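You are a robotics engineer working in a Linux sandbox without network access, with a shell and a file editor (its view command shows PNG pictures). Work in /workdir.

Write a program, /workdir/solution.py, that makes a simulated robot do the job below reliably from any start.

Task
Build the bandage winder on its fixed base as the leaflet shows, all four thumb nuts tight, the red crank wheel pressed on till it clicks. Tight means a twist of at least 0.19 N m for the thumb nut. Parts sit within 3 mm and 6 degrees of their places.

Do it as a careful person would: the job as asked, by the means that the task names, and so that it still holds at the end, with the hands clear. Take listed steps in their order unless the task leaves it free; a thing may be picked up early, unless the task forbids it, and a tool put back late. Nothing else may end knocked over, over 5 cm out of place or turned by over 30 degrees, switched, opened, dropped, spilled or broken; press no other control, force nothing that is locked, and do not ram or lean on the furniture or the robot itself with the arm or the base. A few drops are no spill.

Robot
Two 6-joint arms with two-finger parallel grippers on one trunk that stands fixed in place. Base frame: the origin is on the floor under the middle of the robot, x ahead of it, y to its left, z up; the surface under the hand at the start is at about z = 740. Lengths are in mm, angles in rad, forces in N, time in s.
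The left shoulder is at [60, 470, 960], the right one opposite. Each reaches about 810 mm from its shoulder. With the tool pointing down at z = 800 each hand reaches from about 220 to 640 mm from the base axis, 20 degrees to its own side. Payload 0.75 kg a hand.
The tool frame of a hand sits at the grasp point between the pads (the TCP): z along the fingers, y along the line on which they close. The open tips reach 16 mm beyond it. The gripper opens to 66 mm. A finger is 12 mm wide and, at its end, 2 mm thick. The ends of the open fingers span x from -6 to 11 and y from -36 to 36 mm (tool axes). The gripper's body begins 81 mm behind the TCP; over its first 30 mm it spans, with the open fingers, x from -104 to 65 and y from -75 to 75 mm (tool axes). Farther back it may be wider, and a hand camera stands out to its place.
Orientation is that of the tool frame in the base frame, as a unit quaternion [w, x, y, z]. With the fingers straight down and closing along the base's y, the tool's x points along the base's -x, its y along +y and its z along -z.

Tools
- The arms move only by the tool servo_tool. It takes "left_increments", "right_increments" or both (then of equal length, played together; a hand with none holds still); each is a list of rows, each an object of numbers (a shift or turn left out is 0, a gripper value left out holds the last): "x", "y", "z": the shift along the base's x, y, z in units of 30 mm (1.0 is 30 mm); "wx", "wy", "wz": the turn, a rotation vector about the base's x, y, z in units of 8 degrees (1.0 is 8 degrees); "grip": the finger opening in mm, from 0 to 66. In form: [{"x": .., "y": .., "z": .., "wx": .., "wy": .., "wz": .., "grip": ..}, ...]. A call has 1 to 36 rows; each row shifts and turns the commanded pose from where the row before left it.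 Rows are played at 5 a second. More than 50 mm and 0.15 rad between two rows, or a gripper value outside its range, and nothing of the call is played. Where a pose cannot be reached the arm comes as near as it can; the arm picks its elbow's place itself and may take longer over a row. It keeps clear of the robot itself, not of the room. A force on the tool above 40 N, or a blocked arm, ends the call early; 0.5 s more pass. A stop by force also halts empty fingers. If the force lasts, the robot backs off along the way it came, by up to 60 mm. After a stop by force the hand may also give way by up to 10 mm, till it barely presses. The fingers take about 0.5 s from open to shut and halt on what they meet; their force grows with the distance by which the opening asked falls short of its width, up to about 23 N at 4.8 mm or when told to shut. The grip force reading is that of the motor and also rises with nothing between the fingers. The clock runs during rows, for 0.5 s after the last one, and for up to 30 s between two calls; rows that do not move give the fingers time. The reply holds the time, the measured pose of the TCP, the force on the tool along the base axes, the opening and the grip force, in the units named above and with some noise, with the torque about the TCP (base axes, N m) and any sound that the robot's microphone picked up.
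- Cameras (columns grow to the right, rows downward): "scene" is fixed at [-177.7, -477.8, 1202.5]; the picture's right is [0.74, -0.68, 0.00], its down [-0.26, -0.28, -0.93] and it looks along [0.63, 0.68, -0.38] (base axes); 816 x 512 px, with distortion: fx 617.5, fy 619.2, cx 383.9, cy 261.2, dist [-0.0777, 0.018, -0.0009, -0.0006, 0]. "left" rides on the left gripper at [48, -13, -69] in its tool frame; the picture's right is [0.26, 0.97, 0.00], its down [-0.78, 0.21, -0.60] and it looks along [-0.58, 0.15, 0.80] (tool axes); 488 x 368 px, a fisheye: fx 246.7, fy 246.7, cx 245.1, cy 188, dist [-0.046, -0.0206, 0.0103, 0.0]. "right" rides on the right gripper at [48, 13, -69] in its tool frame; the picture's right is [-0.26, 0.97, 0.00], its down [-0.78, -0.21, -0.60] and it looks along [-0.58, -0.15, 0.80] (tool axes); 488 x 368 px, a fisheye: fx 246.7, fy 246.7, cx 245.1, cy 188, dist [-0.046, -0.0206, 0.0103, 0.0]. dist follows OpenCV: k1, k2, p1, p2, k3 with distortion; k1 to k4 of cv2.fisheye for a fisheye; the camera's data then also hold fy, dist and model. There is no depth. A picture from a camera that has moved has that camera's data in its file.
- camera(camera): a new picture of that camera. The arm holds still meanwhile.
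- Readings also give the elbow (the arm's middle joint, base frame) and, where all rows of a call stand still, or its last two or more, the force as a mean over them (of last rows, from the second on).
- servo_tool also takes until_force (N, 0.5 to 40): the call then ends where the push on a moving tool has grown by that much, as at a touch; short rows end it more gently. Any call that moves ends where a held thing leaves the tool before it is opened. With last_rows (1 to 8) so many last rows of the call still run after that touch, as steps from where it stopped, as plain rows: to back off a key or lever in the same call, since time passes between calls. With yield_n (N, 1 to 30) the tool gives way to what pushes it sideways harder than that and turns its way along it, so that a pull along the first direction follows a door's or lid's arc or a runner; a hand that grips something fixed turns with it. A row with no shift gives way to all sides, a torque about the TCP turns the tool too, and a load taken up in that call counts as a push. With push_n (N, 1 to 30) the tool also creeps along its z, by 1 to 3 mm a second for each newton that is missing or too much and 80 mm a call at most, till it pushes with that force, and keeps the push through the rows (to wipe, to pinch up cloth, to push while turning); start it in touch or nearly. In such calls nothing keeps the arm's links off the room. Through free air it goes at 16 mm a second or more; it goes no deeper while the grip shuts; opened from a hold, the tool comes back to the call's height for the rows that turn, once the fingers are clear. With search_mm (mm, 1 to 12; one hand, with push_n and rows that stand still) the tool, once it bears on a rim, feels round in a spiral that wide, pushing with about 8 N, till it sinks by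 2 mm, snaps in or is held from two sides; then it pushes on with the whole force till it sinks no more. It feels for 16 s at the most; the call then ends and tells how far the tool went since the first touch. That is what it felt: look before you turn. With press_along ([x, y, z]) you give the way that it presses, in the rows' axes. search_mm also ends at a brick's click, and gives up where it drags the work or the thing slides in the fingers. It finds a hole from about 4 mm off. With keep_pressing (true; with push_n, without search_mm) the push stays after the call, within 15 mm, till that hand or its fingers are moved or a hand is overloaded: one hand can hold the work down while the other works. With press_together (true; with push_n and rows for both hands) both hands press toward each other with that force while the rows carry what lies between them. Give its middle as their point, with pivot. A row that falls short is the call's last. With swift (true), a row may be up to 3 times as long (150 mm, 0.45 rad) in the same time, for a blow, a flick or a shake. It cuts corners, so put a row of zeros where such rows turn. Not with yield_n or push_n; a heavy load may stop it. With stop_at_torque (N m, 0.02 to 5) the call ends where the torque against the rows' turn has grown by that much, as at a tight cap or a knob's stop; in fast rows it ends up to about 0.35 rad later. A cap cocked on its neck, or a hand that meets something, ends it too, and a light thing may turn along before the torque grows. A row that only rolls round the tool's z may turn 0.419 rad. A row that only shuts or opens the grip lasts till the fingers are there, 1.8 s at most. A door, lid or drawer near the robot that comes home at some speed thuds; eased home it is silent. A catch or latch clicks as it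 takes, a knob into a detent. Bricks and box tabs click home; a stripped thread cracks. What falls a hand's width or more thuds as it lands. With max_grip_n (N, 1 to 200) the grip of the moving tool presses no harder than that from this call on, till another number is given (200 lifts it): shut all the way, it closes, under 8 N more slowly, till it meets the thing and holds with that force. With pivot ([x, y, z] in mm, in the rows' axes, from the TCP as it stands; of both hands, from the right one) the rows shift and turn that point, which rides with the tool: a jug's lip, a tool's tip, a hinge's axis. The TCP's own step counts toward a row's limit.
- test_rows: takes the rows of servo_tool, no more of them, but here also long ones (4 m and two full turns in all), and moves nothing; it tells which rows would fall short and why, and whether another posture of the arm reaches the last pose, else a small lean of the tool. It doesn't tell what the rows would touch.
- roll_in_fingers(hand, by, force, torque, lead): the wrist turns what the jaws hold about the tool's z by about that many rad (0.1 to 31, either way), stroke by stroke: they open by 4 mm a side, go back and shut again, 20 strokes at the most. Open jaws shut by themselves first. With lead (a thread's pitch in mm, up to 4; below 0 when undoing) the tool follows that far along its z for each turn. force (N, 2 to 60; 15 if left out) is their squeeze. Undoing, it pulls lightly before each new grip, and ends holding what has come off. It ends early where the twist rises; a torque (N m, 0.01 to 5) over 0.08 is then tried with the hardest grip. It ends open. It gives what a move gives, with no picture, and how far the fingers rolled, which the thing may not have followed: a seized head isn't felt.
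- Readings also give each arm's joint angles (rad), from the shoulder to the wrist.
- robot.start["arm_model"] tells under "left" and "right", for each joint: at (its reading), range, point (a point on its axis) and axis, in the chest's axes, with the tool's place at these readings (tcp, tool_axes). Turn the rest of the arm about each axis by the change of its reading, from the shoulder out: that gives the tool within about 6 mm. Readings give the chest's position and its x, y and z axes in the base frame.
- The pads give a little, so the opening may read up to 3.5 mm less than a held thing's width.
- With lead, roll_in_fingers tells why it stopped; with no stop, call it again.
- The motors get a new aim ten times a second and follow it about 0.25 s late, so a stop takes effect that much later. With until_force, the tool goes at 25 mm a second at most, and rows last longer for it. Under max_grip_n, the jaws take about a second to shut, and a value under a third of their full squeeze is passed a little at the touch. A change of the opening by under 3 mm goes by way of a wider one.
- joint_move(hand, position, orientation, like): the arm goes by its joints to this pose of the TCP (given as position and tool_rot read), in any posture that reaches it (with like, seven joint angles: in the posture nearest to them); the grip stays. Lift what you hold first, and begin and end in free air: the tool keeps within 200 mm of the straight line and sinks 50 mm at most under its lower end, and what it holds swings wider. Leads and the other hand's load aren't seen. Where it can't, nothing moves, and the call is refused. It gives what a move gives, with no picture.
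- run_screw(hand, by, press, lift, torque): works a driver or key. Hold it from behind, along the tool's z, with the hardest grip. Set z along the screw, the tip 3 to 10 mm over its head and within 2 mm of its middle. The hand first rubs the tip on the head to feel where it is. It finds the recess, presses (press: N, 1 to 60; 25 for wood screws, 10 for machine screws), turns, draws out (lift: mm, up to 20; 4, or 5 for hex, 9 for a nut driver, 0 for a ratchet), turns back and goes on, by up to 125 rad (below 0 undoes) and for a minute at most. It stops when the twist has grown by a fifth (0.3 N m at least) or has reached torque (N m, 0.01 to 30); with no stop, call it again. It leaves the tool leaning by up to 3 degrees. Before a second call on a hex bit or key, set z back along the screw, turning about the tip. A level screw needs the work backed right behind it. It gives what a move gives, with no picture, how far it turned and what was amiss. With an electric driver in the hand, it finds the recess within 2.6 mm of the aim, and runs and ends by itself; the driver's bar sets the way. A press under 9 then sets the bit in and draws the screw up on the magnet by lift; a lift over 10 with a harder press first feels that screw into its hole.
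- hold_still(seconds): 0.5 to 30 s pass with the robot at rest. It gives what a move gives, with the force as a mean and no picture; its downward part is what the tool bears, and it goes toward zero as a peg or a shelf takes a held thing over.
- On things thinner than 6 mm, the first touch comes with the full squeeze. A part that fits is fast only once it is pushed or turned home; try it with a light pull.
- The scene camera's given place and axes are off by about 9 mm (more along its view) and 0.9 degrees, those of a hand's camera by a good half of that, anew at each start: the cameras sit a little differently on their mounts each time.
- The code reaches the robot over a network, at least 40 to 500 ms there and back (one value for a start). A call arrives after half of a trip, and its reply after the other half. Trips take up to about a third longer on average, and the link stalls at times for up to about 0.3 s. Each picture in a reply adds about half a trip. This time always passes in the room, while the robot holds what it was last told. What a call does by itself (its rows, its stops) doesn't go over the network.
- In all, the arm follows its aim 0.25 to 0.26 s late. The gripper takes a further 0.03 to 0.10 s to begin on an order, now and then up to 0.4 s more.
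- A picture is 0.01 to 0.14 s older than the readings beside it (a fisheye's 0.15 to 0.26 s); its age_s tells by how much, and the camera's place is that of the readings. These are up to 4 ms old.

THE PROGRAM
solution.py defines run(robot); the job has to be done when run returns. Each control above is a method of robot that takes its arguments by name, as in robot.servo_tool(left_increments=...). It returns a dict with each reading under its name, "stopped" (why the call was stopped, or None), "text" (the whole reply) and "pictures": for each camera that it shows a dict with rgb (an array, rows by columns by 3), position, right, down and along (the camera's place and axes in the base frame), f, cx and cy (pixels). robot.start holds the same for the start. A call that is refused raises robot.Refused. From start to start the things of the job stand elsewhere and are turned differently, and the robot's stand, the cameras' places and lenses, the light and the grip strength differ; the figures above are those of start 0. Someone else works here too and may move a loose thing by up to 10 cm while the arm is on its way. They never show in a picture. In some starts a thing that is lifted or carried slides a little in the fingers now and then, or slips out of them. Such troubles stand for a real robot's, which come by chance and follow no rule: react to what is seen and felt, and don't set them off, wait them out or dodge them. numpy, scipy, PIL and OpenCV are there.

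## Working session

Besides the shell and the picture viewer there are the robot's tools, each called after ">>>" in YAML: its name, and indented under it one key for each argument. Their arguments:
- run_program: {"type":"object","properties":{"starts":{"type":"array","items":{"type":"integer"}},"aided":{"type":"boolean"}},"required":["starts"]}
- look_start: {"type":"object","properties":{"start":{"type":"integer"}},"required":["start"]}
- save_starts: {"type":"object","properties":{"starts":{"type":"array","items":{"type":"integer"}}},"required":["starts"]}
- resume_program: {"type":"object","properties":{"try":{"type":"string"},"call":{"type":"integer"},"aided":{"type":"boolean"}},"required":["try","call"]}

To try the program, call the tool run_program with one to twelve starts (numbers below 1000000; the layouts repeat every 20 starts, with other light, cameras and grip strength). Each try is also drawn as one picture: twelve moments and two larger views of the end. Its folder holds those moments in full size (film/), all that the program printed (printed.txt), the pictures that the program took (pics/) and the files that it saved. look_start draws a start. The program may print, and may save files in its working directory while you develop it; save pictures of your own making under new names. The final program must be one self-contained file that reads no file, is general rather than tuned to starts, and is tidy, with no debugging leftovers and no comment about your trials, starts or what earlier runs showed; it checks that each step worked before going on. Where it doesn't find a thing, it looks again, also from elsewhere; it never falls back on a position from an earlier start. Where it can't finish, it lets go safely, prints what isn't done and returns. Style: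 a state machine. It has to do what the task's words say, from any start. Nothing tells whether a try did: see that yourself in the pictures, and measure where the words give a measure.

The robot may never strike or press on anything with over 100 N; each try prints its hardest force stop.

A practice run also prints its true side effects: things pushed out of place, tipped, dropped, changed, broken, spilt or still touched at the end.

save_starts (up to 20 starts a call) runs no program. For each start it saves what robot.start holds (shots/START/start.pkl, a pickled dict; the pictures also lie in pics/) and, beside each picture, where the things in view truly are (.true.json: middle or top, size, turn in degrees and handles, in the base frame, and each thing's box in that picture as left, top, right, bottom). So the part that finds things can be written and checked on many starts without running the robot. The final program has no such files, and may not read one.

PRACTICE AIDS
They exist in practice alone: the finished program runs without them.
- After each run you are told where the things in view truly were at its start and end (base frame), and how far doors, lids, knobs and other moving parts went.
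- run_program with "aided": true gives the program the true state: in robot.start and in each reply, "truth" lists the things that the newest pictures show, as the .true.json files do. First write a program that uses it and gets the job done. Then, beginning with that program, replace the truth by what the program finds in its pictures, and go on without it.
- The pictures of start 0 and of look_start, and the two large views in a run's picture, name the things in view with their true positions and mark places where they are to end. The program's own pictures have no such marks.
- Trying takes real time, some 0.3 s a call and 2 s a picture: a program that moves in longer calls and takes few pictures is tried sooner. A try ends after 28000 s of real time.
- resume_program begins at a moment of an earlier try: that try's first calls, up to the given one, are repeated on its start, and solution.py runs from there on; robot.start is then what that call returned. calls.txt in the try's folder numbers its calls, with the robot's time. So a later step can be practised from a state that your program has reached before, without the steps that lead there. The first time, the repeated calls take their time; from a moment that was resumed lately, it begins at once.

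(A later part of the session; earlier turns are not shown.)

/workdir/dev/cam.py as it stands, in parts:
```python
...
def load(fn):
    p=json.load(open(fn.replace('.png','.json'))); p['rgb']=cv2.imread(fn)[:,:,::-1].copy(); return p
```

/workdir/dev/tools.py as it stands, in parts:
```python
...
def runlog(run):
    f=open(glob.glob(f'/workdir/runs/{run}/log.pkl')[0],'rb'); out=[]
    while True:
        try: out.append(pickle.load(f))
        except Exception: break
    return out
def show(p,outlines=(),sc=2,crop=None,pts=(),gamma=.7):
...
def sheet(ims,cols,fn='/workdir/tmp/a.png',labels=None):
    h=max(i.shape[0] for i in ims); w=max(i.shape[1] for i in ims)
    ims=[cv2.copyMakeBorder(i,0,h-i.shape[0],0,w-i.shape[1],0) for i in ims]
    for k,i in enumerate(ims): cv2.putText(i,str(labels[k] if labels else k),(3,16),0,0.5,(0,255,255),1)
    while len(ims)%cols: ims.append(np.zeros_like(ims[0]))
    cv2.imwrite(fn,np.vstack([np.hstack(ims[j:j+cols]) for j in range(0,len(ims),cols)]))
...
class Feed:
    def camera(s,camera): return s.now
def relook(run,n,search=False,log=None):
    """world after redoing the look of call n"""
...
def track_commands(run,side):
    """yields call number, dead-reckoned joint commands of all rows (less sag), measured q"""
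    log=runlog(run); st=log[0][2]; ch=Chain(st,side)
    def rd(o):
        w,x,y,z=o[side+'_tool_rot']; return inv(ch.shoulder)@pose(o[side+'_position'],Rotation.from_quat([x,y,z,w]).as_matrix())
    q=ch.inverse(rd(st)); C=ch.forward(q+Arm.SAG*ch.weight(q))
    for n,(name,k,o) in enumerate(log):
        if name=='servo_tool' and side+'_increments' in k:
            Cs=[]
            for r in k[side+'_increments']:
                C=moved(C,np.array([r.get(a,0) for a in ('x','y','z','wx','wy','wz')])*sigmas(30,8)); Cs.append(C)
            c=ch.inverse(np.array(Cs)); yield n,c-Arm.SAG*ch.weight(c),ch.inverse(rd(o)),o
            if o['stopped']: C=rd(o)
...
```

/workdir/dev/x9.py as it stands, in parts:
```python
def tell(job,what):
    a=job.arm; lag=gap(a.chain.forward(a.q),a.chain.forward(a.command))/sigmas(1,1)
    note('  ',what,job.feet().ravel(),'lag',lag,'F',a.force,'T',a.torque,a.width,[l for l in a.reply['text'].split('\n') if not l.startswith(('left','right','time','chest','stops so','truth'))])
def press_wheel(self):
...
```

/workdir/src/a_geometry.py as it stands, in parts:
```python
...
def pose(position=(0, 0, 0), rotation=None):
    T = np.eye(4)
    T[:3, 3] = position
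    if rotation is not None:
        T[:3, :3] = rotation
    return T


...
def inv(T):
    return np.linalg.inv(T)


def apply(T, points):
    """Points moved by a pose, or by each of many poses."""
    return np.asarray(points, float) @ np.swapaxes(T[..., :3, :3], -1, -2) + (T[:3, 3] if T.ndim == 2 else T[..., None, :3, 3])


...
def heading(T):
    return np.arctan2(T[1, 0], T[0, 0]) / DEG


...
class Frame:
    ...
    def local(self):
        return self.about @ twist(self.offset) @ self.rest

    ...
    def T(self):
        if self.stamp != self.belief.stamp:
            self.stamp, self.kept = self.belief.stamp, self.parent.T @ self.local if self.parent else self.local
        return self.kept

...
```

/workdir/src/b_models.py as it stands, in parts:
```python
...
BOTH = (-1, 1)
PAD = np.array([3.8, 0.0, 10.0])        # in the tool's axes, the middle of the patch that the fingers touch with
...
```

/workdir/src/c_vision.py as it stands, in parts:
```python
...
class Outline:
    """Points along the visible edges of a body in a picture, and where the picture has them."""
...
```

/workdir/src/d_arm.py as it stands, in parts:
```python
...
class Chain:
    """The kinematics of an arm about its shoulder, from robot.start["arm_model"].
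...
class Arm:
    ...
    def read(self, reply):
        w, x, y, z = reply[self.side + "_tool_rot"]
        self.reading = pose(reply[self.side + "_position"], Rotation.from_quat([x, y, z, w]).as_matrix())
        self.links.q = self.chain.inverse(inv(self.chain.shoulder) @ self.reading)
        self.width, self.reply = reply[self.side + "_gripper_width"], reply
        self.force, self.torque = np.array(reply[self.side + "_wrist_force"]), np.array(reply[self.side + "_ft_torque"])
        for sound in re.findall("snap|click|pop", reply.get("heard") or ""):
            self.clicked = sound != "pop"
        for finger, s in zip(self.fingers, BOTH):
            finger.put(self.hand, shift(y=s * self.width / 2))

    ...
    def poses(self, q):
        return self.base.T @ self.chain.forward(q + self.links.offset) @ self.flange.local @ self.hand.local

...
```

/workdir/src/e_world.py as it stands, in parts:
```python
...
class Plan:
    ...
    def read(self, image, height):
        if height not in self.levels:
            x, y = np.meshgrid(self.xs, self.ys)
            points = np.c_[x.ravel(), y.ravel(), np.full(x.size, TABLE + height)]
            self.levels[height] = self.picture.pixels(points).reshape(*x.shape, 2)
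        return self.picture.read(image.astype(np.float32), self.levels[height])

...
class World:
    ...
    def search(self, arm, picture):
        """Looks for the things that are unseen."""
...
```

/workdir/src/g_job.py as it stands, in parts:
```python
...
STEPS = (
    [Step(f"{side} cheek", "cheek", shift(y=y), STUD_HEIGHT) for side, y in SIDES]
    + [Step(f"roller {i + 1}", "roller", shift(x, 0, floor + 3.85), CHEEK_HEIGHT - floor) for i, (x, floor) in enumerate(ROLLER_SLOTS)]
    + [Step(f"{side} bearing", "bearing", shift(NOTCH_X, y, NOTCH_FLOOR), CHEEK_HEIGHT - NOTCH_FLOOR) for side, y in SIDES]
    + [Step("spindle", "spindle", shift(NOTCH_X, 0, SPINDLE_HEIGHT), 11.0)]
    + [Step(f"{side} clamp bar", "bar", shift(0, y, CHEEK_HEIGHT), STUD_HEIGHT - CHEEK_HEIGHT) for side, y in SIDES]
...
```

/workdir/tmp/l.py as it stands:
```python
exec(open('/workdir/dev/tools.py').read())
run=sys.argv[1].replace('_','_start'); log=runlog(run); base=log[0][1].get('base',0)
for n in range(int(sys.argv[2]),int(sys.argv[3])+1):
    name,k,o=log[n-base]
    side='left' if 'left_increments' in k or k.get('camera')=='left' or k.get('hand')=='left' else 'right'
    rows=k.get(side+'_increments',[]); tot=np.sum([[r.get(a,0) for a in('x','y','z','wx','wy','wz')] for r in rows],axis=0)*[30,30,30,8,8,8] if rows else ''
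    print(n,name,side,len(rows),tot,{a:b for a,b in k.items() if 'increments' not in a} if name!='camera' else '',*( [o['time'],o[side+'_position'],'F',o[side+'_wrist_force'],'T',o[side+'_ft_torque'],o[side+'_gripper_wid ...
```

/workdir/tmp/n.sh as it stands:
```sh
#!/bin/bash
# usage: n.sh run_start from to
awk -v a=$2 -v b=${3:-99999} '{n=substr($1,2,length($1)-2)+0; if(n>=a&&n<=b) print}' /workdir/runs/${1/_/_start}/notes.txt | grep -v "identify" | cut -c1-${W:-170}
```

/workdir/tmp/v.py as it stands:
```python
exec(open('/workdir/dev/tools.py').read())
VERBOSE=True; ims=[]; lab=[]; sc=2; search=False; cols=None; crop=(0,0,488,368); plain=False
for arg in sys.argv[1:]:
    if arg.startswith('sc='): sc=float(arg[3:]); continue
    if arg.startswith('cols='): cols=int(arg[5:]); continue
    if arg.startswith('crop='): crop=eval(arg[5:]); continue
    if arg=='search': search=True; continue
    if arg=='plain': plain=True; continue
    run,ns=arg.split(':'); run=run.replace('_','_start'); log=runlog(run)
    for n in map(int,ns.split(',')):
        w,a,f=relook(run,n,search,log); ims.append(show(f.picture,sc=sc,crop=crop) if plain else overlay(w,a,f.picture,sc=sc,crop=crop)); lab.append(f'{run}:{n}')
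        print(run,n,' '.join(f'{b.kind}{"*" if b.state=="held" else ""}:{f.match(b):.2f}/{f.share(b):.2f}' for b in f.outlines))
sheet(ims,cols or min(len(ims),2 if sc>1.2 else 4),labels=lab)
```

View /workdir/tmp/a.png

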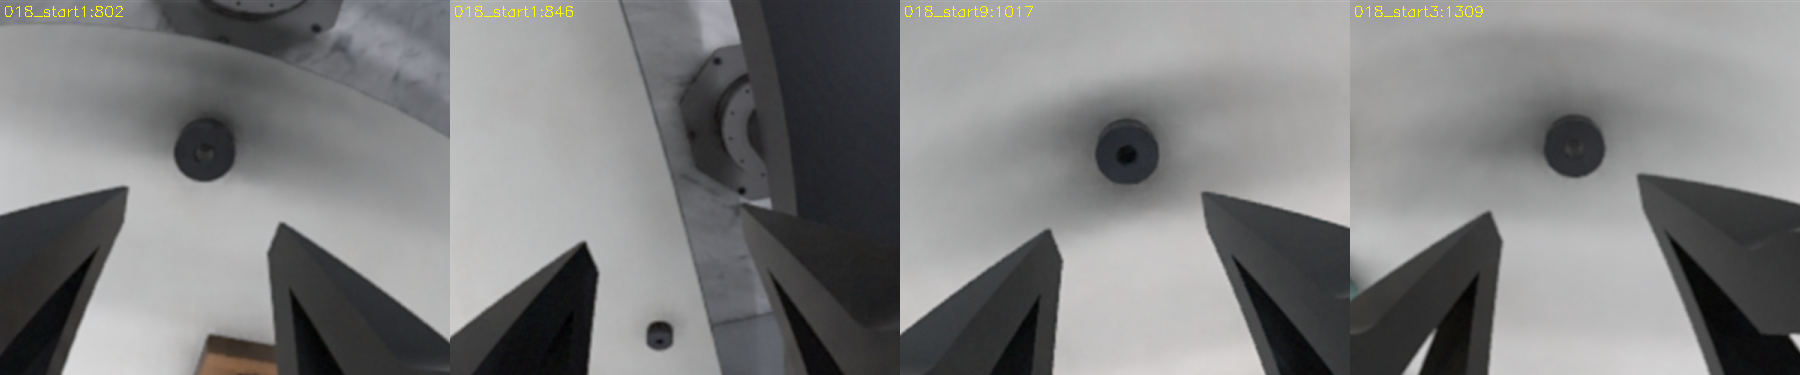

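```bash
cd /workdir && grep -n -E "spindle|orient" runs/018_start0/notes.txt | cut -d: -f2- | cut -c1-130 | grep -v "orient" | head -24; echo; grep -E "identify cheek|route|seen" runs/018_start2/notes.txt | sed -n 1,22p | cut -c1-130; W=150 tmp/n.sh 018_5 195 235
```

```text
[5] identify spindle [0.73, 0.03, 0.14, 0.0] 0.73 [473. 388.] 0.97 0.97
[206] STATE choose spindle 545 157
[206] route spindle 0.48 left True False [469.71 382.28 772.  ] [-0.  0. -1.]
[206] STATE pick spindle 545 158
[209] identify spindle [0.26] 0.26 [470. 383.] 0.83 0.66
[209] identify spindle [0.1, 0.0, 0.0, 0.0] 0.1 [391. 379.] 0.71 0.17
[209] TROUBLE the spindle is not where it was
[209] STATE recover spindle 565 160
[212] identify spindle [0.12, 0.0, 0.04, 0.05, 0.0] 0.12 [391. 378.] 0.78 0.17
[212] STATE choose spindle 571 162
[212] STATE search spindle 571 162
[214] identify spindle [0.02, 0.13, 0.04, 0.02, 0.0] 0.13 [391. 378.] 0.93 0.18
[214] identify spindle [0.0] 0.0 [212. 428.] 1.0 0.72
[214] identify spindle [0.0] 0.0 [188. 432.] 1.0 0.78
[217] identify spindle [0.02, 0.0, 0.08, 0.0, 0.04] 0.08 [351. 378.] 0.95 0.17
[217] identify spindle [0.27] 0.27 [783. 288.] 0.88 0.76
[217] identify spindle [0.36] 0.36 [360. 454.] 0.58 0.64
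[219] identify spindle [0.21, 0.03, 0.15, 0.0] 0.21 [433. 382.] 1.0 0.55
[219] identify spindle [0.0] 0.0 [278. 570.] 0.92 0.64
[221] identify spindle [0.0] 0.0 [510. 385.] 1.0 0.03
[221] identify spindle [0.18] 0.18 [769. 283.] 1.0 0.67
[223] identify spindle [0.23, 0.0, 0.02, 0.02, 0.0] 0.23 [386. 378.] 1.0 0.17
[223] identify spindle [0.15] 0.15 [187. 573.] 1.0 1.0
[223] identify spindle [0.04] 0.04 [210. 574.] 1.0 0.92

[3] identify cheek [0.81, 0.56] 0.81 [290.  48.] 1.0 0.88
[14] identify cheek [0.3, 0.28] 0.3 [ 570. -367.] 0.91 0.85
[16] identify cheek [0.3, 0.44] 0.44 [ 590. -317.] 0.92 0.84
[16] identify cheek [0.14, 0.09] 0.14 [ 547. -380.] 1.0 0.51
[16] identify cheek [0.21, 0.19] 0.21 [ 575. -374.] 1.0 0.75
[18] identify cheek [0.97, 0.58] 0.97 [ 608. -316.] 1.0 0.92
[22] unseen [] [489.27 120.11]
[22] route left cheek 0.29 left True False [293.38  58.09 794.  ] [ 0. -0. -1.]
[25] identify cheek [0.76, 0.6] 0.76 [294.  50.] 0.95 0.94
[25]   seen loose [ 0.27 -0.39  0.    0.    0.   -0.13]
[49] route right cheek 4.52 right False False [ 670.22 -306.16  794.64] [ 0.45  0.07 -0.89]
[52] identify cheek [0.14, 0.2] 0.2 [ 672. -306.] 0.85 0.56
[52]   seen unseen [63.93  9.43  0.    0.    0.    1.52]
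[55] identify cheek [0.44, 0.31] 0.44 [ 681. -304.] 0.87 0.59
[57] identify cheek [0.15, 0.11] 0.15 [ 626. -313.] 0.9 0.88
[59] identify cheek [0.09, 0.16] 0.16 [ 581. -432.] 1.0 0.56
[61] identify cheek [0.25, 0.16] 0.25 [ 568. -457.] 1.0 0.6
[63] identify cheek [0.07, 0.07] 0.07 [ 540. -369.] 1.0 0.35
[65] identify cheek [0.14, 0.12] 0.14 [ 565. -403.] 1.0 0.56
[65] identify cheek [0.16, 0.17] 0.17 [ 575. -372.] 1.0 0.8
[67] identify cheek [0.23, 0.28] 0.28 [ 554. -322.] 1.0 0.66
[69] identify cheek [0.15, 0.11] 0.15 [ 564. -372.] 1.0 0.93
[197] STATE push_home roller 3 523 135
[198]   home [ 1.46 -1.32  1.34  1.46 -1.32  0.9 ] [-10.2   8.1   4.2]
[199] load [0.62 0.65 0.63 0.64 0.64 0.47 0.61 0.45 0.6  0.25 0.67] [ 3.44  0.12 -1.07  0.04 -0.09  0.2 ]
[199]   look 0.68 0.97 12.9 [ 0.91 -4.86  2.36  1.41 -4.87  2.14]
[199] STATE release roller 3 524 139
[201] STATE check roller 3 532 139
[202]   mounted 0.92 0.88 [ 0.49 -0.72  2.85  0.86 -0.77 -1.22]
[202] STATE regrip roller 3 532 141
[207] STATE push_home roller 3 543 142
[208]   home [ 0.97 -1.6   1.38  1.38 -1.6   0.66] [-9.1  8.   3.2]
[209] load [0.59 0.63 0.6  0.61 0.5  0.37 0.42 0.41 0.19 0.24 0.63] [ 0.73  0.71 -0.92  0.32  0.93  0.27]
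[209]   look 0.62 1.0 13.2 [-0.16 -2.39  3.28  0.93 -2.42  0.5 ]
[209] STATE release roller 3 545 145
[211] STATE check roller 3 552 145
[212]   mounted 0.91 0.91 [-0.01 -0.57  3.05  0.5  -0.63 -1.13]
[212] STATE regrip roller 3 552 147
[217] STATE push_home roller 3 563 148
[218]   home [ 0.08 -1.16  1.1   0.65 -1.16  1.21] [-13.4  11.4   6.6]
[219] load [0.32 0.34 0.49 0.32 0.48 0.4  0.36 0.35 0.31 0.01 0.44] [-0.86 -0.71  0.35 -0.34  1.44 -0.38]
[219]   look 0.63 0.84 13.0 [ 1.23 -0.24  3.16  0.94 -0.29 -0.58]
[219] STATE release roller 3 564 152
[221] STATE check roller 3 572 152
[222]   mounted 1.0 0.95 [ 0.76 -0.68  3.11  0.93 -0.73 -0.96]
[222] STATE regrip roller 3 572 154
[227] STATE push_home roller 3 584 155
[228]   home [ 1.19 -1.12  1.62  1.32 -1.13  0.41] [-9.4  8.3  3.4]
[229] load [0.49 0.49 0.48 0.47 0.36 0.39 0.35 0.27 0.35 0.2  0.46] [-0.04  0.48 -0.39  0.37 -0.01  0.35]
[229]   look 0.47 0.97 11.0 [ 0.4  -1.17  2.47  1.22 -1.18  0.88]
[229] STATE release roller 3 585 160
[231] STATE check roller 3 594 160
[232]   mounted 0.88 0.96 [ 0.31 -0.51  2.88  0.55 -0.57 -1.21]
[232] STATE regrip roller 3 594 161
```

```bash
cd /workdir && export OMP_NUM_THREADS=1; python tmp/v.py sc=1.25 cols=3 018_0:209,214 018_2:52,55 018_5:212,232 | cut -c1-200
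```

```text
018_start0 209 rack:0.53/0.25 wheel:0.76/0.72
018_start0 214 plate:0.87/0.85 rack:0.60/0.36 cheek:0.68/0.65 roller:0.67/0.62 roller:0.78/0.39 wheel:0.76/0.72
018_start2 52 cheek:0.94/0.92 bar:0.96/0.95
018_start2 55 bar:0.95/0.94
018_start5 212 plate:0.91/0.43 rack:0.57/0.36 cheek:0.83/0.80 cheek:0.79/0.70 roller:0.91/0.90 roller:0.91/0.76 roller:0.91/0.80 wheel:0.58/0.54
018_start5 232 plate:0.96/0.57 rack:0.56/0.39 cheek:0.80/0.75 cheek:0.77/0.74 roller:0.93/0.93 roller:0.93/0.78 roller:0.88/0.87 wheel:0.61/0.57
```

View /workdir/tmp/a.png

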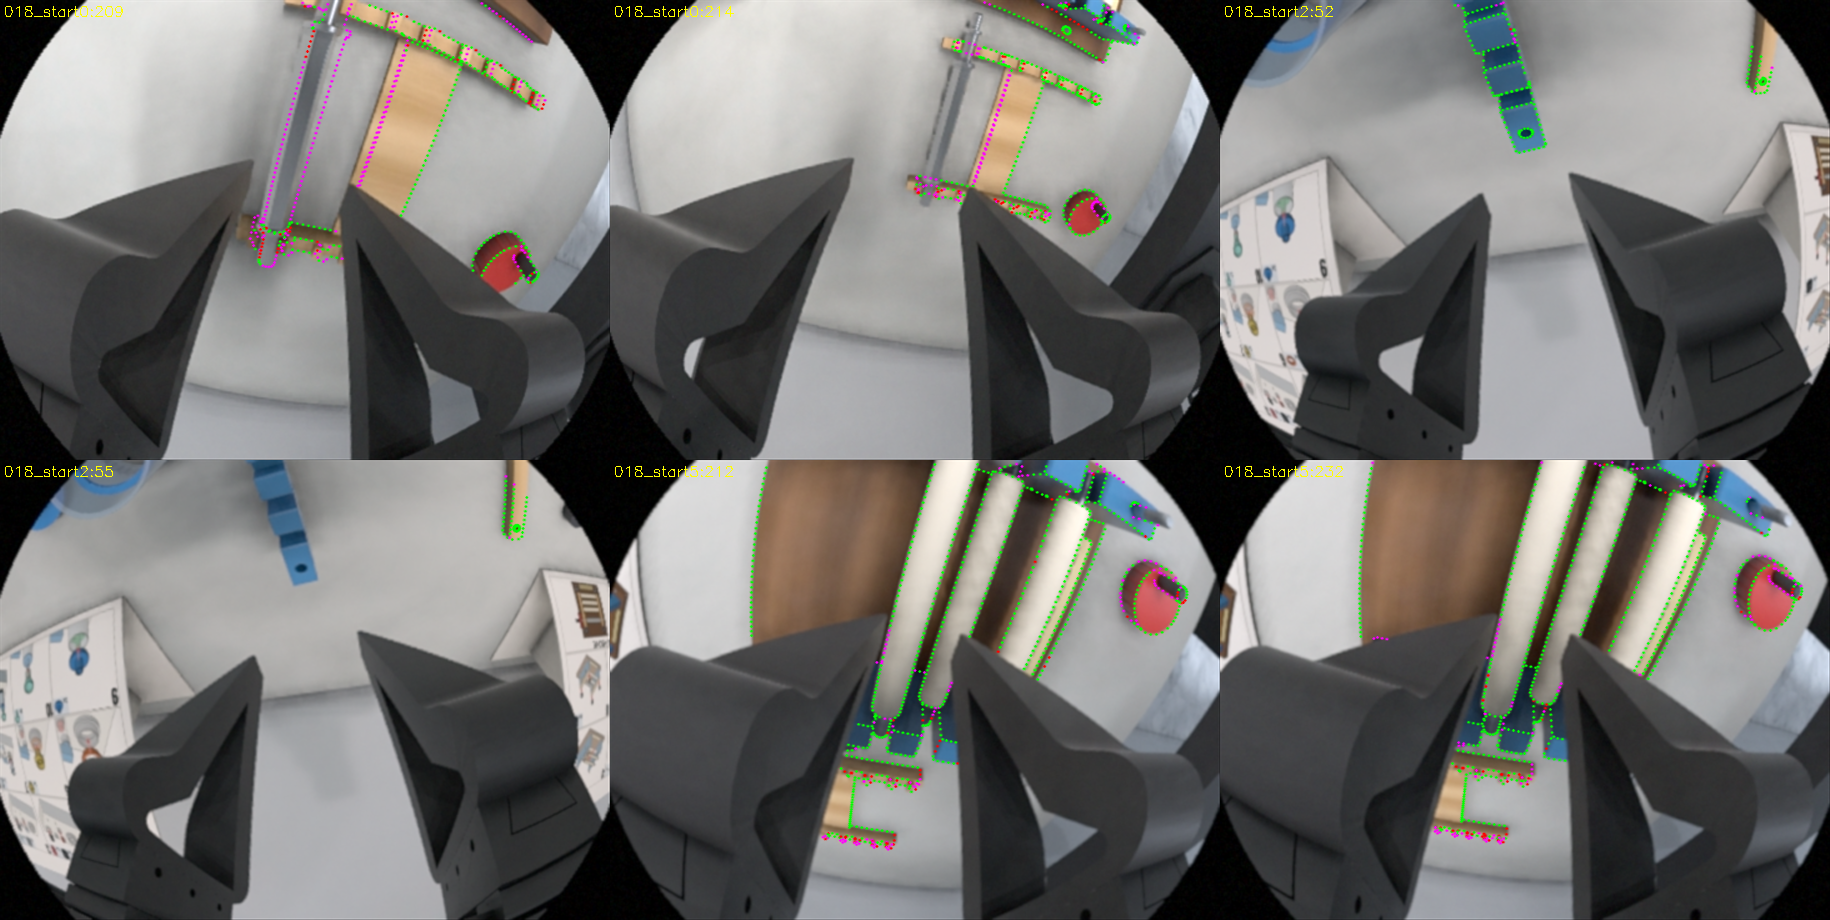

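```bash
cd /workdir && export OMP_NUM_THREADS=1; grep -n TROUBLE runs/018_start3/notes.txt | head -7 | cut -c1-260; grep -n TROUBLE runs/018_start7/notes.txt | head -7 | cut -c1-260;  grep -n "TROUBLE the left" runs/018_start10/notes.txt runs/018_start4/notes.txt | head -3 | cut -c1-300; grep -A8 "STATE pick spindle" runs/018_start*/notes.txt | grep -E "width|identify spindle" | cut -c10-90
```

```text
392:[311] TROUBLE the right arm was stopped: stopped in row 7 (right hand): the force on the tool passed its limit at 40 N (the readings are from after the stop); the commanded pose is now the measured one
737:[717] TROUBLE the left arm was stopped: stopped in row 4 (left hand): the force on the tool passed its limit at 40 N (the readings are from after the stop); the commanded pose is now the measured one
773:[757] TROUBLE the left arm was stopped: stopped in row 4 (left hand): the force on the tool passed its limit at 40 N (the readings are from after the stop); the commanded pose is now the measured one
809:[797] TROUBLE the left arm was stopped: stopped in row 6 (left hand): the force on the tool passed its limit at 48 N (the readings are from after the stop); the commanded pose is now the measured one
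844:[834] TROUBLE the left arm was stopped: stopped in row 23 (left hand): the force on the tool passed its limit at 42 N (the readings are from after the stop); the commanded pose is now the measured one
879:[872] TROUBLE the left arm was stopped: stopped in row 23 (left hand): the force on the tool passed its limit at 44 N (the readings are from after the stop); the commanded pose is now the measured one
909:[904] TROUBLE the nut is not where it was
386:[326] TROUBLE the bar is not in the fingers as it should be
399:[337] TROUBLE the bar is not where it was
448:[381] TROUBLE the left arm was stopped: stopped in row 7 (left hand): the force on the tool passed its limit at 40 N (the readings are from after the stop); the commanded pose is now the measured one
720:[707] TROUBLE the nut is not where it was
727:[713] TROUBLE the nut is not where it was
907:[907] TROUBLE the left arm was stopped: stopped in row 4 (left hand): the force on the tool passed its limit at 40 N (the readings are from after the stop); the commanded pose is now the measured one
969:[996] TROUBLE no nut was found
runs/018_start10/notes.txt:866:[944] TROUBLE the left arm was stopped: stopped in row 15 (left hand): the force on the tool passed its limit at 40 N (the readings are from after the stop); the commanded pose is now the measured one
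runs/018_start10/notes.txt:871:[948] TROUBLE the left arm was stopped: stopped in row 8 (left hand): the arm was blocked (hand on something outside); the commanded pose is now the measured one
runs/018_start10/notes.txt:876:[952] TROUBLE the left arm was stopped: stopped in row 12 (left hand): the force on the tool passed its limit at 58 N (the readings are from after the stop); the commanded pose is now the measured one
start0/notes.txt-[209] identify spindle [0.26] 0.26 [470. 383.] 0.83 0.66
start0/notes.txt-[209] identify spindle [0.1, 0.0, 0.0, 0.0] 0.1 [391. 379.] 0.71
start0/notes.txt-[212] identify spindle [0.12, 0.0, 0.04, 0.05, 0.0] 0.12 [391. 3
start1/notes.txt-[219] identify spindle [0.51] 0.51 [603. 355.] 0.84 0.94
start1/notes.txt-[224]   width 14.4 33.1
start10/notes.txt-[199] identify spindle [0.51] 0.51 [582. 347.] 0.86 0.94
start10/notes.txt-[204]   width 14.5 21.0
start11/notes.txt-[214] identify spindle [0.73] 0.73 [572. 368.] 0.89 0.95
start11/notes.txt-[219]   width 14.9 19.9
start3/notes.txt-[198] identify spindle [0.66] 0.66 [513. 317.] 0.94 0.98
start3/notes.txt-[203]   width 12.5 23.9
start4/notes.txt-[233] identify spindle [0.62] 0.62 [611. 332.] 0.88 0.84
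start4/notes.txt-[238]   width 14.9 26.4
start6/notes.txt-[235] identify spindle [0.49] 0.49 [605. 425.] 0.93 0.95
start6/notes.txt-[240]   width 14.5 20.4
start7/notes.txt-[228] identify spindle [0.55] 0.55 [597. 369.] 0.92 0.84
start7/notes.txt-[233]   width 14.4 31.5
start9/notes.txt-[244] identify spindle [0.61] 0.61 [437. 323.] 0.89 0.85
start9/notes.txt-[249]   width 14.7 33.4
```

```bash
cd /workdir && export OMP_NUM_THREADS=1; W=150 tmp/n.sh 018_3 296 325; W=130 tmp/n.sh 018_3 700 765 | grep -v load; python tmp/l.py 018_3 712 717 | cut -c1-220
```

```text
[297]   seen loose [-0.05  0.22  0.    0.    0.   -0.57]
[299]   near 0.97 [ 1.45 -2.26  1.68  0.04  0.03 -0.13]
[301]   at [-0.01  0.7  -0.18 -0.18  0.02 -0.2 ]
[302]   width 23.2 24.4
[303] STATE carry far right nut 921 257
[303]   seating 2.59
[305] load [0.8] [-0.1  -0.05 -0.23  0.    0.03  0.01]
[305]   look 0.8 0.88 22.6 [ 1.    1.08 30.68]
[305] STATE insert far right nut 929 259
[307] load [0.95] [ 0.03  0.02 -0.13  0.01  0.    0.01]
[307]   look 0.93 0.96 22.6 [-2.33  0.08 24.58]
[308]   hover [ 0.16  1.08 16.98]
[309]   hover [ 1.28 -1.77 10.45]
[310]   hover [ 0.46  1.28 16.28]
[311] TROUBLE the right arm was stopped: stopped in row 7 (right hand): the force on the tool passed its limit at 40 N (the readings are from after th
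[311] STATE recover far right nut 942 262
[312] STATE stop_over far right nut 944 262
[312] stopover 3.33 [ 410.  -130.   739.9] 150.0
[315] load [0.83] [-0.31  0.05 -0.23  0.04  0.05  0.01]
[315]   look 0.85 0.82 22.5 
[317]   down [-1.2  -1.5  -1.53 -0.33  0.29  0.01]
[320] STATE choose far right nut 971 270
[320] route far right nut 3.13 right True False [ 402.73 -125.17  756.91] [ 0.54 -0.2  -0.82]
[320] STATE pick far right nut 971 272
[322]   seen loose [ 0.08  0.18  0.    0.    0.   -0.36]
[324]   near 0.82 [-0.1   1.24 -0.15  0.12  0.06 -0.71]
[706]   stroke 340 False 6.1 24.2 [ 7.5 -6.5 -2.9] [-0.02  0.16  0.04]
[709]   nut 0.9 [-0.45 -0.38  5.43] 5.16
[713]   stroke 340 False 5.43 22.5 [10.5 -9.3 -0.6] [0.13 0.   0.06]
[716]   nut 0.86 [-0.85 -0.38  4.56] 4.48
[717] TROUBLE the left arm was stopped: stopped in row 4 (left hand): the force on the tool passed its limit at 40 N (the readings
[717] STATE recover far left nut 1778 371
[719] STATE check far left nut 1781 372
[720]   mounted 0.92 0.87 [-0.79 -0.4   4.6 ]
[720] STATE run_down far left nut 1781 374
[720]   tighten 130 -215 [ 0.  0. -1.] 4.6
[726]     step 12.32 24.1 [ 0.25 -0.08  0.07]
[727]     step 24.64 24.1 [ 0.   -0.22  0.  ]
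[728]     step 36.96 24.1 [ 0.02 -0.26  0.03]
[729]     step 49.29 24.1 [-0.01 -0.25  0.02]
[730]     step 61.61 24.1 [ 0.09 -0.06  0.  ]
[731]     step 73.93 24.1 [-0.16 -0.26  0.01]
[732]     step 86.25 24.1 [ 0.   -0.24  0.03]
[733]     step 98.57 24.1 [ 0.02 -0.01  0.06]
[734]     step 110.89 24.1 [-0.18 -0.19  0.05]
[735]     step 123.21 24.1 [-0.26 -0.19  0.02]
[736]     step 135.54 24.1 [ 0.02 -0.21  0.04]
[737]     step 147.86 24.1 [ 0.05 -0.04  0.  ]
[738]     step 160.18 24.1 [ 0.11 -0.04  0.06]
[739]     step 172.5 24.1 [ 0.03 -0.24  0.06]
[740]     step 184.82 24.1 [-0.19 -0.1   0.06]
[741]     step 197.14 24.1 [0.08 0.28 0.04]
[742]     step 209.46 24.1 [0.02 0.35 0.07]
[743]     step 221.79 24.1 [0.14 0.23 0.06]
[744]     step 234.11 24.1 [0.06 0.15 0.04]
[745]     step 246.43 24.1 [0.19 0.29 0.02]
[746]     step 258.75 24.1 [-0.05  0.16 -0.03]
[747]     step 271.07 24.1 [-0.4  -0.17  0.06]
[748]     step 283.39 24.1 [0.2  0.11 0.04]
[749]     step 295.71 24.1 [ 0.27  0.21 -0.02]
[750]     step 308.04 24.1 [ 0.21  0.09 -0.02]
[751]     step 320.36 24.1 [-0.08  0.29  0.06]
[752]     step 332.68 24.1 [0.01 0.18 0.01]
[753]     step 345.0 24.1 [0.18 0.16 0.06]
[753]   stroke 345 False 4.6 24.1 [10.  -8.7  0.3] [0.18 0.16 0.06]
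[756]   nut 0.85 [-0.96 -0.31  3.82] 3.64
[757] TROUBLE the left arm was stopped: stopped in row 4 (left hand): the force on the tool passed its limit at 40 N (the readings
[757] STATE recover far left nut 1851 383
[759] STATE check far left nut 1855 383
[760]   mounted 0.81 0.88 [-0.93 -0.33  3.81]
[760] STATE run_down far left nut 1855 387
[760]   tighten 130 -215 [ 0.  0. -1.] 3.81
712 servo_tool left 36 [  -6.19   -6.8    -8.17   20.62   -5.56 -277.  ] {} 1757.4 [506.2, 132.1, 848.5] F [12.6, -8.0, 2.8] T [0.25, 0.38, 0.05] 22.5  
713 servo_tool left 10 [  2.71   8.92  -0.43   5.77  -2.03 -62.69] {} 1760.1 [505.7, 135.3, 848.3] F [10.5, -9.3, -0.6] T [0.13, 0.0, 0.06] 22.5  
714 servo_tool left 36 [  8.73   1.09   0.78 -19.62   6.07 268.47] {} 1768.1 [512.3, 140.2, 840.2] F [9.4, -7.7, -1.6] T [0.13, 0.17, 0.0] 38.5  
715 servo_tool left 12 [-9.77 -1.26 -0.82 -6.26  2.55 70.49] {} 1771.2 [506.2, 160.4, 839.3] F [-7.8, 16.7, 5.0] T [0.11, 0.21, -0.64] 38.3  
716 camera left 0  
717 servo_tool left 8 [ -0.16 -17.32 -12.62  -1.86  -0.08   0.95] {} 1777.5 [506.6, 161.1, 839.3] F [3.1, -1.0, 5.1] T [-0.04, 0.16, -0.11] 38.5 stopped in row 4 (left hand): the force on the tool passed its limit at 40 
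```

```bash
cd /workdir && export OMP_NUM_THREADS=1; cat > tmp/q.py <<'EOF'
exec(open('/workdir/dev/tools.py').read())
run=sys.argv[1].replace('_','_start'); side=sys.argv[2]; a,b=map(int,sys.argv[3:5])
print(Chain(runlog(run)[0][2],side).limits.T)
for n,c,q,o in track_commands(run,side):
    if a<=n<=b: print(n,'cmd',c[-1].round(3),'q',q.round(3),'d',((q-c[-1])*1000).round(),o[side+'_wrist_force'],[l for l in o['text'].split('\n') if not l.startswith(('left','right','time','chest','stops so','stopped','truth'))])
EOF
python tmp/q.py 018_3 left 708 717 | cut -c1-330; python tmp/q.py 018_7 left 903 907 | cut -c1-330;  python tmp/q.py 018_3 right 306 311 | cut -c1-330; python tmp/v.py sc=1.2 cols=3 018_3:709,716 018_7:906 | cut -c1-100
```

```text
[[-3.05 -1.82  0.03 -3.05 -1.83 -3.05]
 [ 3.05  1.22  3.11  3.05  2.2   3.05]]
708 cmd [ 0.66  0.79  1.03 -0.04  1.27  3.01] q [ 0.65  0.8   1.04 -0.04  1.25  3.  ] d [ -2.  18.  19.   3. -22.  -6.] [9.3, -7.3, -1.3] []
710 cmd [ 0.65  0.78  1.01 -0.04  1.27  3.01] q [ 0.65  0.8   1.03 -0.04  1.25  3.02] d [  5.  15.  23.  -2. -22.   4.] [-2.1, 1.7, -3.3] []
711 cmd [ 0.65  0.78  1.01 -0.04  1.27  3.01] q [ 0.65  0.8   1.03 -0.03  1.25  3.01] d [  4.  15.  22.   5. -20.  -1.] [-1.5, 0.1, -3.1] []
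712 cmd [ 0.66  0.81  0.99 -0.03  1.29 -1.82] q [ 0.66  0.82  1.   -0.04  1.27 -1.81] d [ -3.   8.  11.  -4. -20.  13.] [12.6, -8.0, 2.8] []
713 cmd [ 0.65  0.79  1.03 -0.04  1.27 -2.93] q [ 0.66  0.79  1.05 -0.04  1.24 -2.93] d [  5.   5.  18.   6. -32.   5.] [10.5, -9.3, -0.6] []
714 cmd [ 0.64  0.81  1.   -0.03  1.27  1.75] q [ 0.64  0.83  1.01 -0.03  1.26  1.75] d [  2.  23.  12.   4. -14.  -6.] [9.4, -7.7, -1.6] []
715 cmd [ 0.65  0.79  1.03 -0.04  1.27  3.  ] q [ 0.63  0.8   1.07 -0.06  1.28  2.97] d [-23.  12.  34. -23.   9. -39.] [-7.8, 16.7, 5.0] []
717 cmd [ 0.67  0.83  1.   -0.02  1.24  3.03] q [ 0.63  0.8   1.06 -0.06  1.29  2.96] d [-41. -24.  57. -46.  48. -69.] [3.1, -1.0, 5.1] []
[[-3.05 -1.82  0.03 -3.05 -1.83 -3.05]
 [ 3.05  1.22  3.11  3.05  2.2   3.05]]
903 cmd [ 0.54  0.85  0.99 -0.07  1.26 -2.97] q [ 0.54  0.84  0.94 -0.04  1.27 -2.98] d [ -4.  -8. -53.  33.  11.  -3.] [14.4, -8.5, -0.2] []
904 cmd [ 0.54  0.81  1.07 -0.07  1.16  1.72] q [ 0.53  0.88  0.92 -0.05  1.3   1.7 ] d [  -8.   68. -151.   26.  134.  -26.] [11.3, -4.7, -0.5] []
905 cmd [ 0.55  0.84  1.01 -0.09  1.24  2.97] q [ 0.51  0.86  0.95 -0.07  1.33  2.9 ] d [-39.  25. -62.  15.  93. -74.] [-19.7, 20.9, 0.2] []
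907 cmd [ 0.57  0.84  0.98 -0.06  1.21  3.01] q [ 0.51  0.86  0.94 -0.07  1.34  2.9 ] d [ -61.   26.  -33.  -11.  126. -113.] [1.1, -0.2, 4.2] []
[[-3.05 -1.82  0.03 -3.05 -1.83 -3.05]
 [ 3.05  1.22  3.11  3.05  2.2   3.05]]
306 cmd [-0.71  0.99  0.72 -0.37  1.13 -2.11] q [-0.71  1.    0.68 -0.37  1.16 -2.12] d [  4.   2. -43.  -3.  21.  -3.] [-0.3, 0.0, 1.5] []
308 cmd [-0.7   1.    0.74 -0.37  1.11 -2.1 ] q [-0.7   1.    0.69 -0.37  1.14 -2.11] d [  0.   4. -52.   0.  30.  -5.] [2.2, 1.1, 2.3] []
309 cmd [-0.71  0.96  0.75 -0.38  1.1  -2.1 ] q [-0.7   0.99  0.74 -0.39  1.11 -2.09] d [  7.  30. -11. -10.   3.   7.] [6.3, 4.9, -2.3] []
310 cmd [-0.71  1.    0.71 -0.36  1.12 -2.11] q [-0.7   1.    0.69 -0.37  1.14 -2.1 ] d [  8.  -1. -23. -10.  14.   6.] [-12.9, -10.8, -0.8] []
311 cmd [-0.71  1.01  0.75 -0.38  1.09 -2.09] q [-0.7   1.    0.71 -0.38  1.11 -2.1 ] d [  8.  -5. -41.  -5.  27.  -3.] [-1.7, -0.6, -0.3] []
018_start3 709 plate:0.90/0.90 rack:0.85/0.65 cheek:0.90/0.83 cheek:0.61/0.61 roller:0.70/0.36 rolle
018_start3 716 plate:0.70/0.74 rack:0.82/0.69 cheek:0.52/0.41 roller:0.54/0.54 roller:0.59/0.57 roll
018_start7 906 plate:0.56/0.65 rack:0.62/0.35 cheek:0.58/0.47 cheek:0.50/0.46 roller:0.87/0.87 rolle
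```

View /workdir/tmp/a.png

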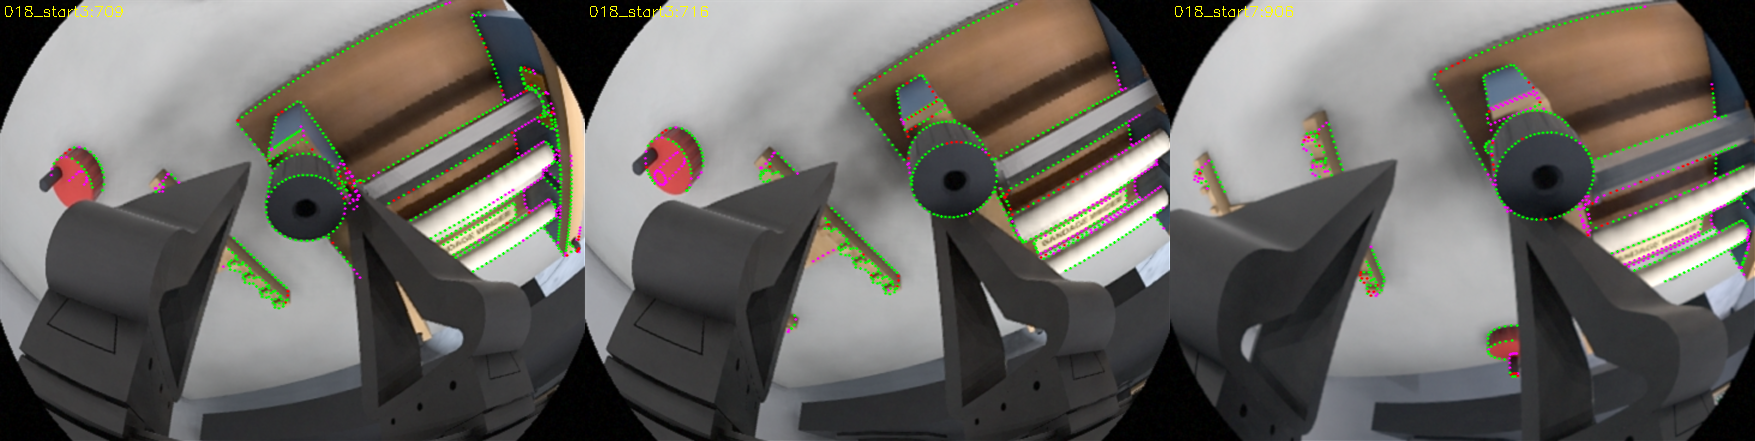

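```bash
cd /workdir && export OMP_NUM_THREADS=1; cat > tmp/h.py <<'EOF'
exec(open('/workdir/dev/tools.py').read())
run=sys.argv[1].replace('_','_start'); look,a0,b0,step=map(int,sys.argv[2:6]); log=runlog(run)
w,a,f=relook(run,look,False,log); S=inv(w.plate.T@STEPS[step].seat); cmds={n:c for n,c,q,o in track_commands(run,a.side)}
for n in range(a0,b0+1):
    name,k,o=log[n]
    if name=='camera': print(n,'camera'); continue
    a.read(o); T=S@a.T; tips=apply(T,[(4,s*a.width/2,16) for s in BOTH]); C=S@a.poses(cmds[n][-1])
    print(n,len(k[a.side+'_increments']),'pad',apply(T,PAD).round(1),'tips z',tips[:,2].round(1),'cmd',apply(C,PAD).round(1),'w',a.width,'F',a.force,'yaw',round(heading(T)))
EOF
python tmp/h.py 018_3 716 690 717 11 | cut -c1-200; python tmp/h.py 018_3 307 305 311 10
```

```text
690 10 pad [ 1.4  1.5 43.7] tips z [38.6 38.9] cmd [ 0.9  1.4 37.6] w 22.4 F [-1.7  2.4  1.3] yaw 65
691 camera
692 14 pad [ 1.7  4.8 28.1] tips z [22.4 22.4] cmd [ 4.   4.7 42.5] w 22.4 F [ 10.4 -10.7  -1.9] yaw 65
693 7 pad [ 2.9  4.5 22.9] tips z [17.  17.2] cmd [ 4.   4.3 33.2] w 22.4 F [ 8.6 -9.2 -0.1] yaw 65
694 camera
695 17 pad [ 2.9 -2.5 21.2] tips z [15.6 15.8] cmd [ 5.5 -1.9 33.2] w 22.4 F [ 5.2 -6.1 -0.9] yaw -35
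696 2 pad [ 3.3 -2.1 21.3] tips z [15.6 16.1] cmd [ 5.5 -1.9 33.2] w 32.2 F [ 4.5 -3.9 -2.2] yaw -34
697 10 pad [-5.1  2.1 71.2] tips z [65.3 66. ] cmd [-1.2  1.1 88.6] w 32.2 F [-0.3 -0.2 -3.6] yaw -34
698 camera
699 36 pad [-4.5  7.1 61.4] tips z [55.5 55.5] cmd [-3.3  8.2 55.8] w 38.1 F [-8.3  5.1 -1.3] yaw 149
700 35 pad [ 0.6  2.8 50.7] tips z [44.6 44.7] cmd [ 1.   4.  44.9] w 38.1 F [ 2.3 -2.9  1.7] yaw -50
701 camera
702 7 pad [ 0.6 -0.6 24.4] tips z [18.4 18.3] cmd [-1.5  0.  18. ] w 38.1 F [ 3.2 -1.2  1.7] yaw -50
703 5 pad [ 1.4 -0.2 19.8] tips z [13.8 13.8] cmd [-0.5  2.3 11. ] w 38.1 F [-0.4 -1.4  2.5] yaw -50
704 2 pad [ 0.5 -1.6 19.6] tips z [13.5 13.7] cmd [-0.5  2.3 11. ] w 24.2 F [-1.2 -0.2  6.7] yaw -50
705 36 pad [ 1.7  0.1 19.1] tips z [13.1 13.1] cmd [ 1.4 -2.3 30.9] w 24.2 F [ 8.3 -4.2 -0.1] yaw 34
706 10 pad [ 0.5 -1.4 18.8] tips z [12.8 12.8] cmd [ 3.3  0.4 30.6] w 24.2 F [ 7.5 -6.5 -2.9] yaw -30
707 36 pad [ 1.3  1.8 15.3] tips z [9.2 9.5] cmd [ 3.7  0.7 30.9] w 39.0 F [10.4 -7.3 -2. ] yaw -121
708 12 pad [-0.2  0.1 15.8] tips z [9.8 9.7] cmd [ 1.7 -1.9 31. ] w 39.0 F [ 9.3 -7.3 -1.3] yaw -50
709 camera
710 3 pad [ 0.8 -1.7 20.8] tips z [14.8 14.7] cmd [ 5.1 -1.6 35.7] w 39.0 F [-2.1  1.7 -3.3] yaw -50
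711 2 pad [ 0.6 -2.1 21.2] tips z [15.1 15.3] cmd [ 5.1 -1.6 35.7] w 22.7 F [-1.5  0.1 -3.1] yaw -50
712 36 pad [ 2.5  1.  20.1] tips z [14.  14.3] cmd [ 0.9 -1.  27.6] w 22.5 F [12.6 -8.   2.8] yaw 34
713 10 pad [ 1.4 -1.8 19.9] tips z [13.8 13.9] cmd [ 2.8  2.  27.3] w 22.5 F [10.5 -9.3 -0.6] yaw -30
714 36 pad [-0.3  2.2 11.8] tips z [5.7 5.9] cmd [ 3.5  2.  27.6] w 38.5 F [ 9.4 -7.7 -1.6] yaw -121
715 12 pad [-0.1 21.9 10.8] tips z [5.  4.6] cmd [ 0.3  0.5 27.3] w 38.3 F [-7.8 16.7  5. ] yaw -51
716 camera
717 8 pad [ 0.3 22.6 10.8] tips z [5.  4.6] cmd [  0.1 -16.4  14.2] w 38.5 F [ 3.1 -1.   5.1] yaw -51
305 camera
306 4 pad [ 0.1  3.4 34.9] tips z [29.6 29.8] cmd [-5.1  1.3 21.6] w 22.6 F [-0.3  0.   1.5] yaw 90
307 camera
308 4 pad [ 1.1  1.  27.3] tips z [22.1 22.1] cmd [-2.5 -3.2 12.6] w 22.6 F [2.2 1.1 2.3] yaw 90
309 3 pad [-1.7 -0.2 20.8] tips z [15.6 15.6] cmd [-2.8  2.2 35.5] w 22.3 F [ 6.3  4.9 -2.3] yaw 90
310 3 pad [ 1.3  0.7 26.6] tips z [21.4 21.4] cmd [-2.9  1.  18. ] w 22.3 F [-12.9 -10.8  -0.8] yaw 90
311 9 pad [ 0.6  1.4 18.5] tips z [13.3 13.3] cmd [-5.7  0.3  1.8] w 22.8 F [-1.7 -0.6 -0.3] yaw 90
```

```bash
cd /workdir && export OMP_NUM_THREADS=1; cat > tmp/fg.py <<'EOF'
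exec(open('/workdir/dev/tools.py').read())
ims=[]
for arg in sys.argv[1:]:
    run,n=arg.split(':'); run=run.replace('_','_start'); w,a,f=relook(run,int(n)); p=f.picture
    print(arg,a.side,a.camera.local[:3,3],a.width)
    ims.append(show(p,[Outline(p,b,a.fingers).search(2) for b in a.fingers],sc=2.4,crop=(120,60,370,290)))
sheet(ims,3)
EOF
python tmp/fg.py 018_3:716 018_7:906 018_6:20; python - <<'EOF'
exec(open('/workdir/dev/tools.py').read())
for i in range(12):
    r=Feed(); r.start=runlog(f'018_start{i}')[0][2] if 0 else pickle.load(open(f'/workdir/runs/018_start{i}/log.pkl','rb'))[2]; w=World(r)
    print(i,[ (a.camera.local[:3,3]-(inv(a.reading)@pose(r.start['pictures'][a.side]['position']))[:3,3]).round(1) for a in w.arms])
EOF
grep -h "  at " runs/018_start*/notes.txt | awk '{gsub(/[\[\]]/," "); if ($5<-2.5) c++; n++} END {print c, n}'; grep "  at " runs/018_start*/notes.txt | awk '{s=$0; gsub(/[\[\]]/," "); if ($6<-2.5) print s}' | cut -c10-90
```

```text
018_3:716 left [ 51.93 -17.03 -71.53] 38.3
018_7:906 left [ 49.1   -9.03 -65.66] 38.8
018_6:20 right [ 49.7   14.84 -68.52] 66.1
0 [array([-1.3,  4. ,  4.4]), array([-3.1,  1.3,  9.9])]
1 [array([-1.5,  6.4,  2.1]), array([-1.6, -1.6,  7. ])]
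2 [array([-4.2, -1.1,  7.8]), array([ 6. , -0.1, -7.2])]
3 [array([ 4.3, -3.7, -3.2]), array([-4.7, -2.1, -1.4])]
4 [array([-4.3,  5.8,  6.7]), array([-0.7,  2.3, -5.9])]
5 [array([-4.9,  1.2,  3.3]), array([ 5.1,  7.1, -0.7])]
6 [array([ 3.1,  4.5, -0.9]), array([3. , 2.2, 0.7])]
7 [array([1.8, 3.4, 3.2]), array([1.6, 0.1, 2.5])]
8 [array([ 0.4,  2.4, -1. ]), array([-3.2, -3.8, -3.5])]
9 [array([ 0.6, -2.1, -5.6]), array([-0.7, -3. ,  4.2])]
10 [array([-4.3,  2.5,  3.6]), array([ 0.5, -2. , -2.1])]
11 [array([-1.7, -0.5,  0.7]), array([ 4.9, -4.7,  4.9])]
7 156
start1/notes.txt:[201]   at [-1.54  1.93 -5.35  0.36  0.41  0.19]
start10/notes.txt:[230]   at [-0.59 -1.52 -3.06 -0.16  0.39  0.27]
start10/notes.txt:[269]   at [-2.75  0.3  -4.84 -0.08  0.48  0.12]
start3/notes.txt:[156]   at [-0.72  1.23 -3.55  0.07  0.16 -0.05]
start3/notes.txt:[248]   at [-1.15  1.59 -4.81  0.47  0.36 -0.08]
start3/notes.txt:[684]   at [-0.6   2.35 -4.42  0.51  0.19  0.35]
start8/notes.txt:[41]   at [-2.8  -1.97 -3.14 -0.22  0.74 -0.08]
```

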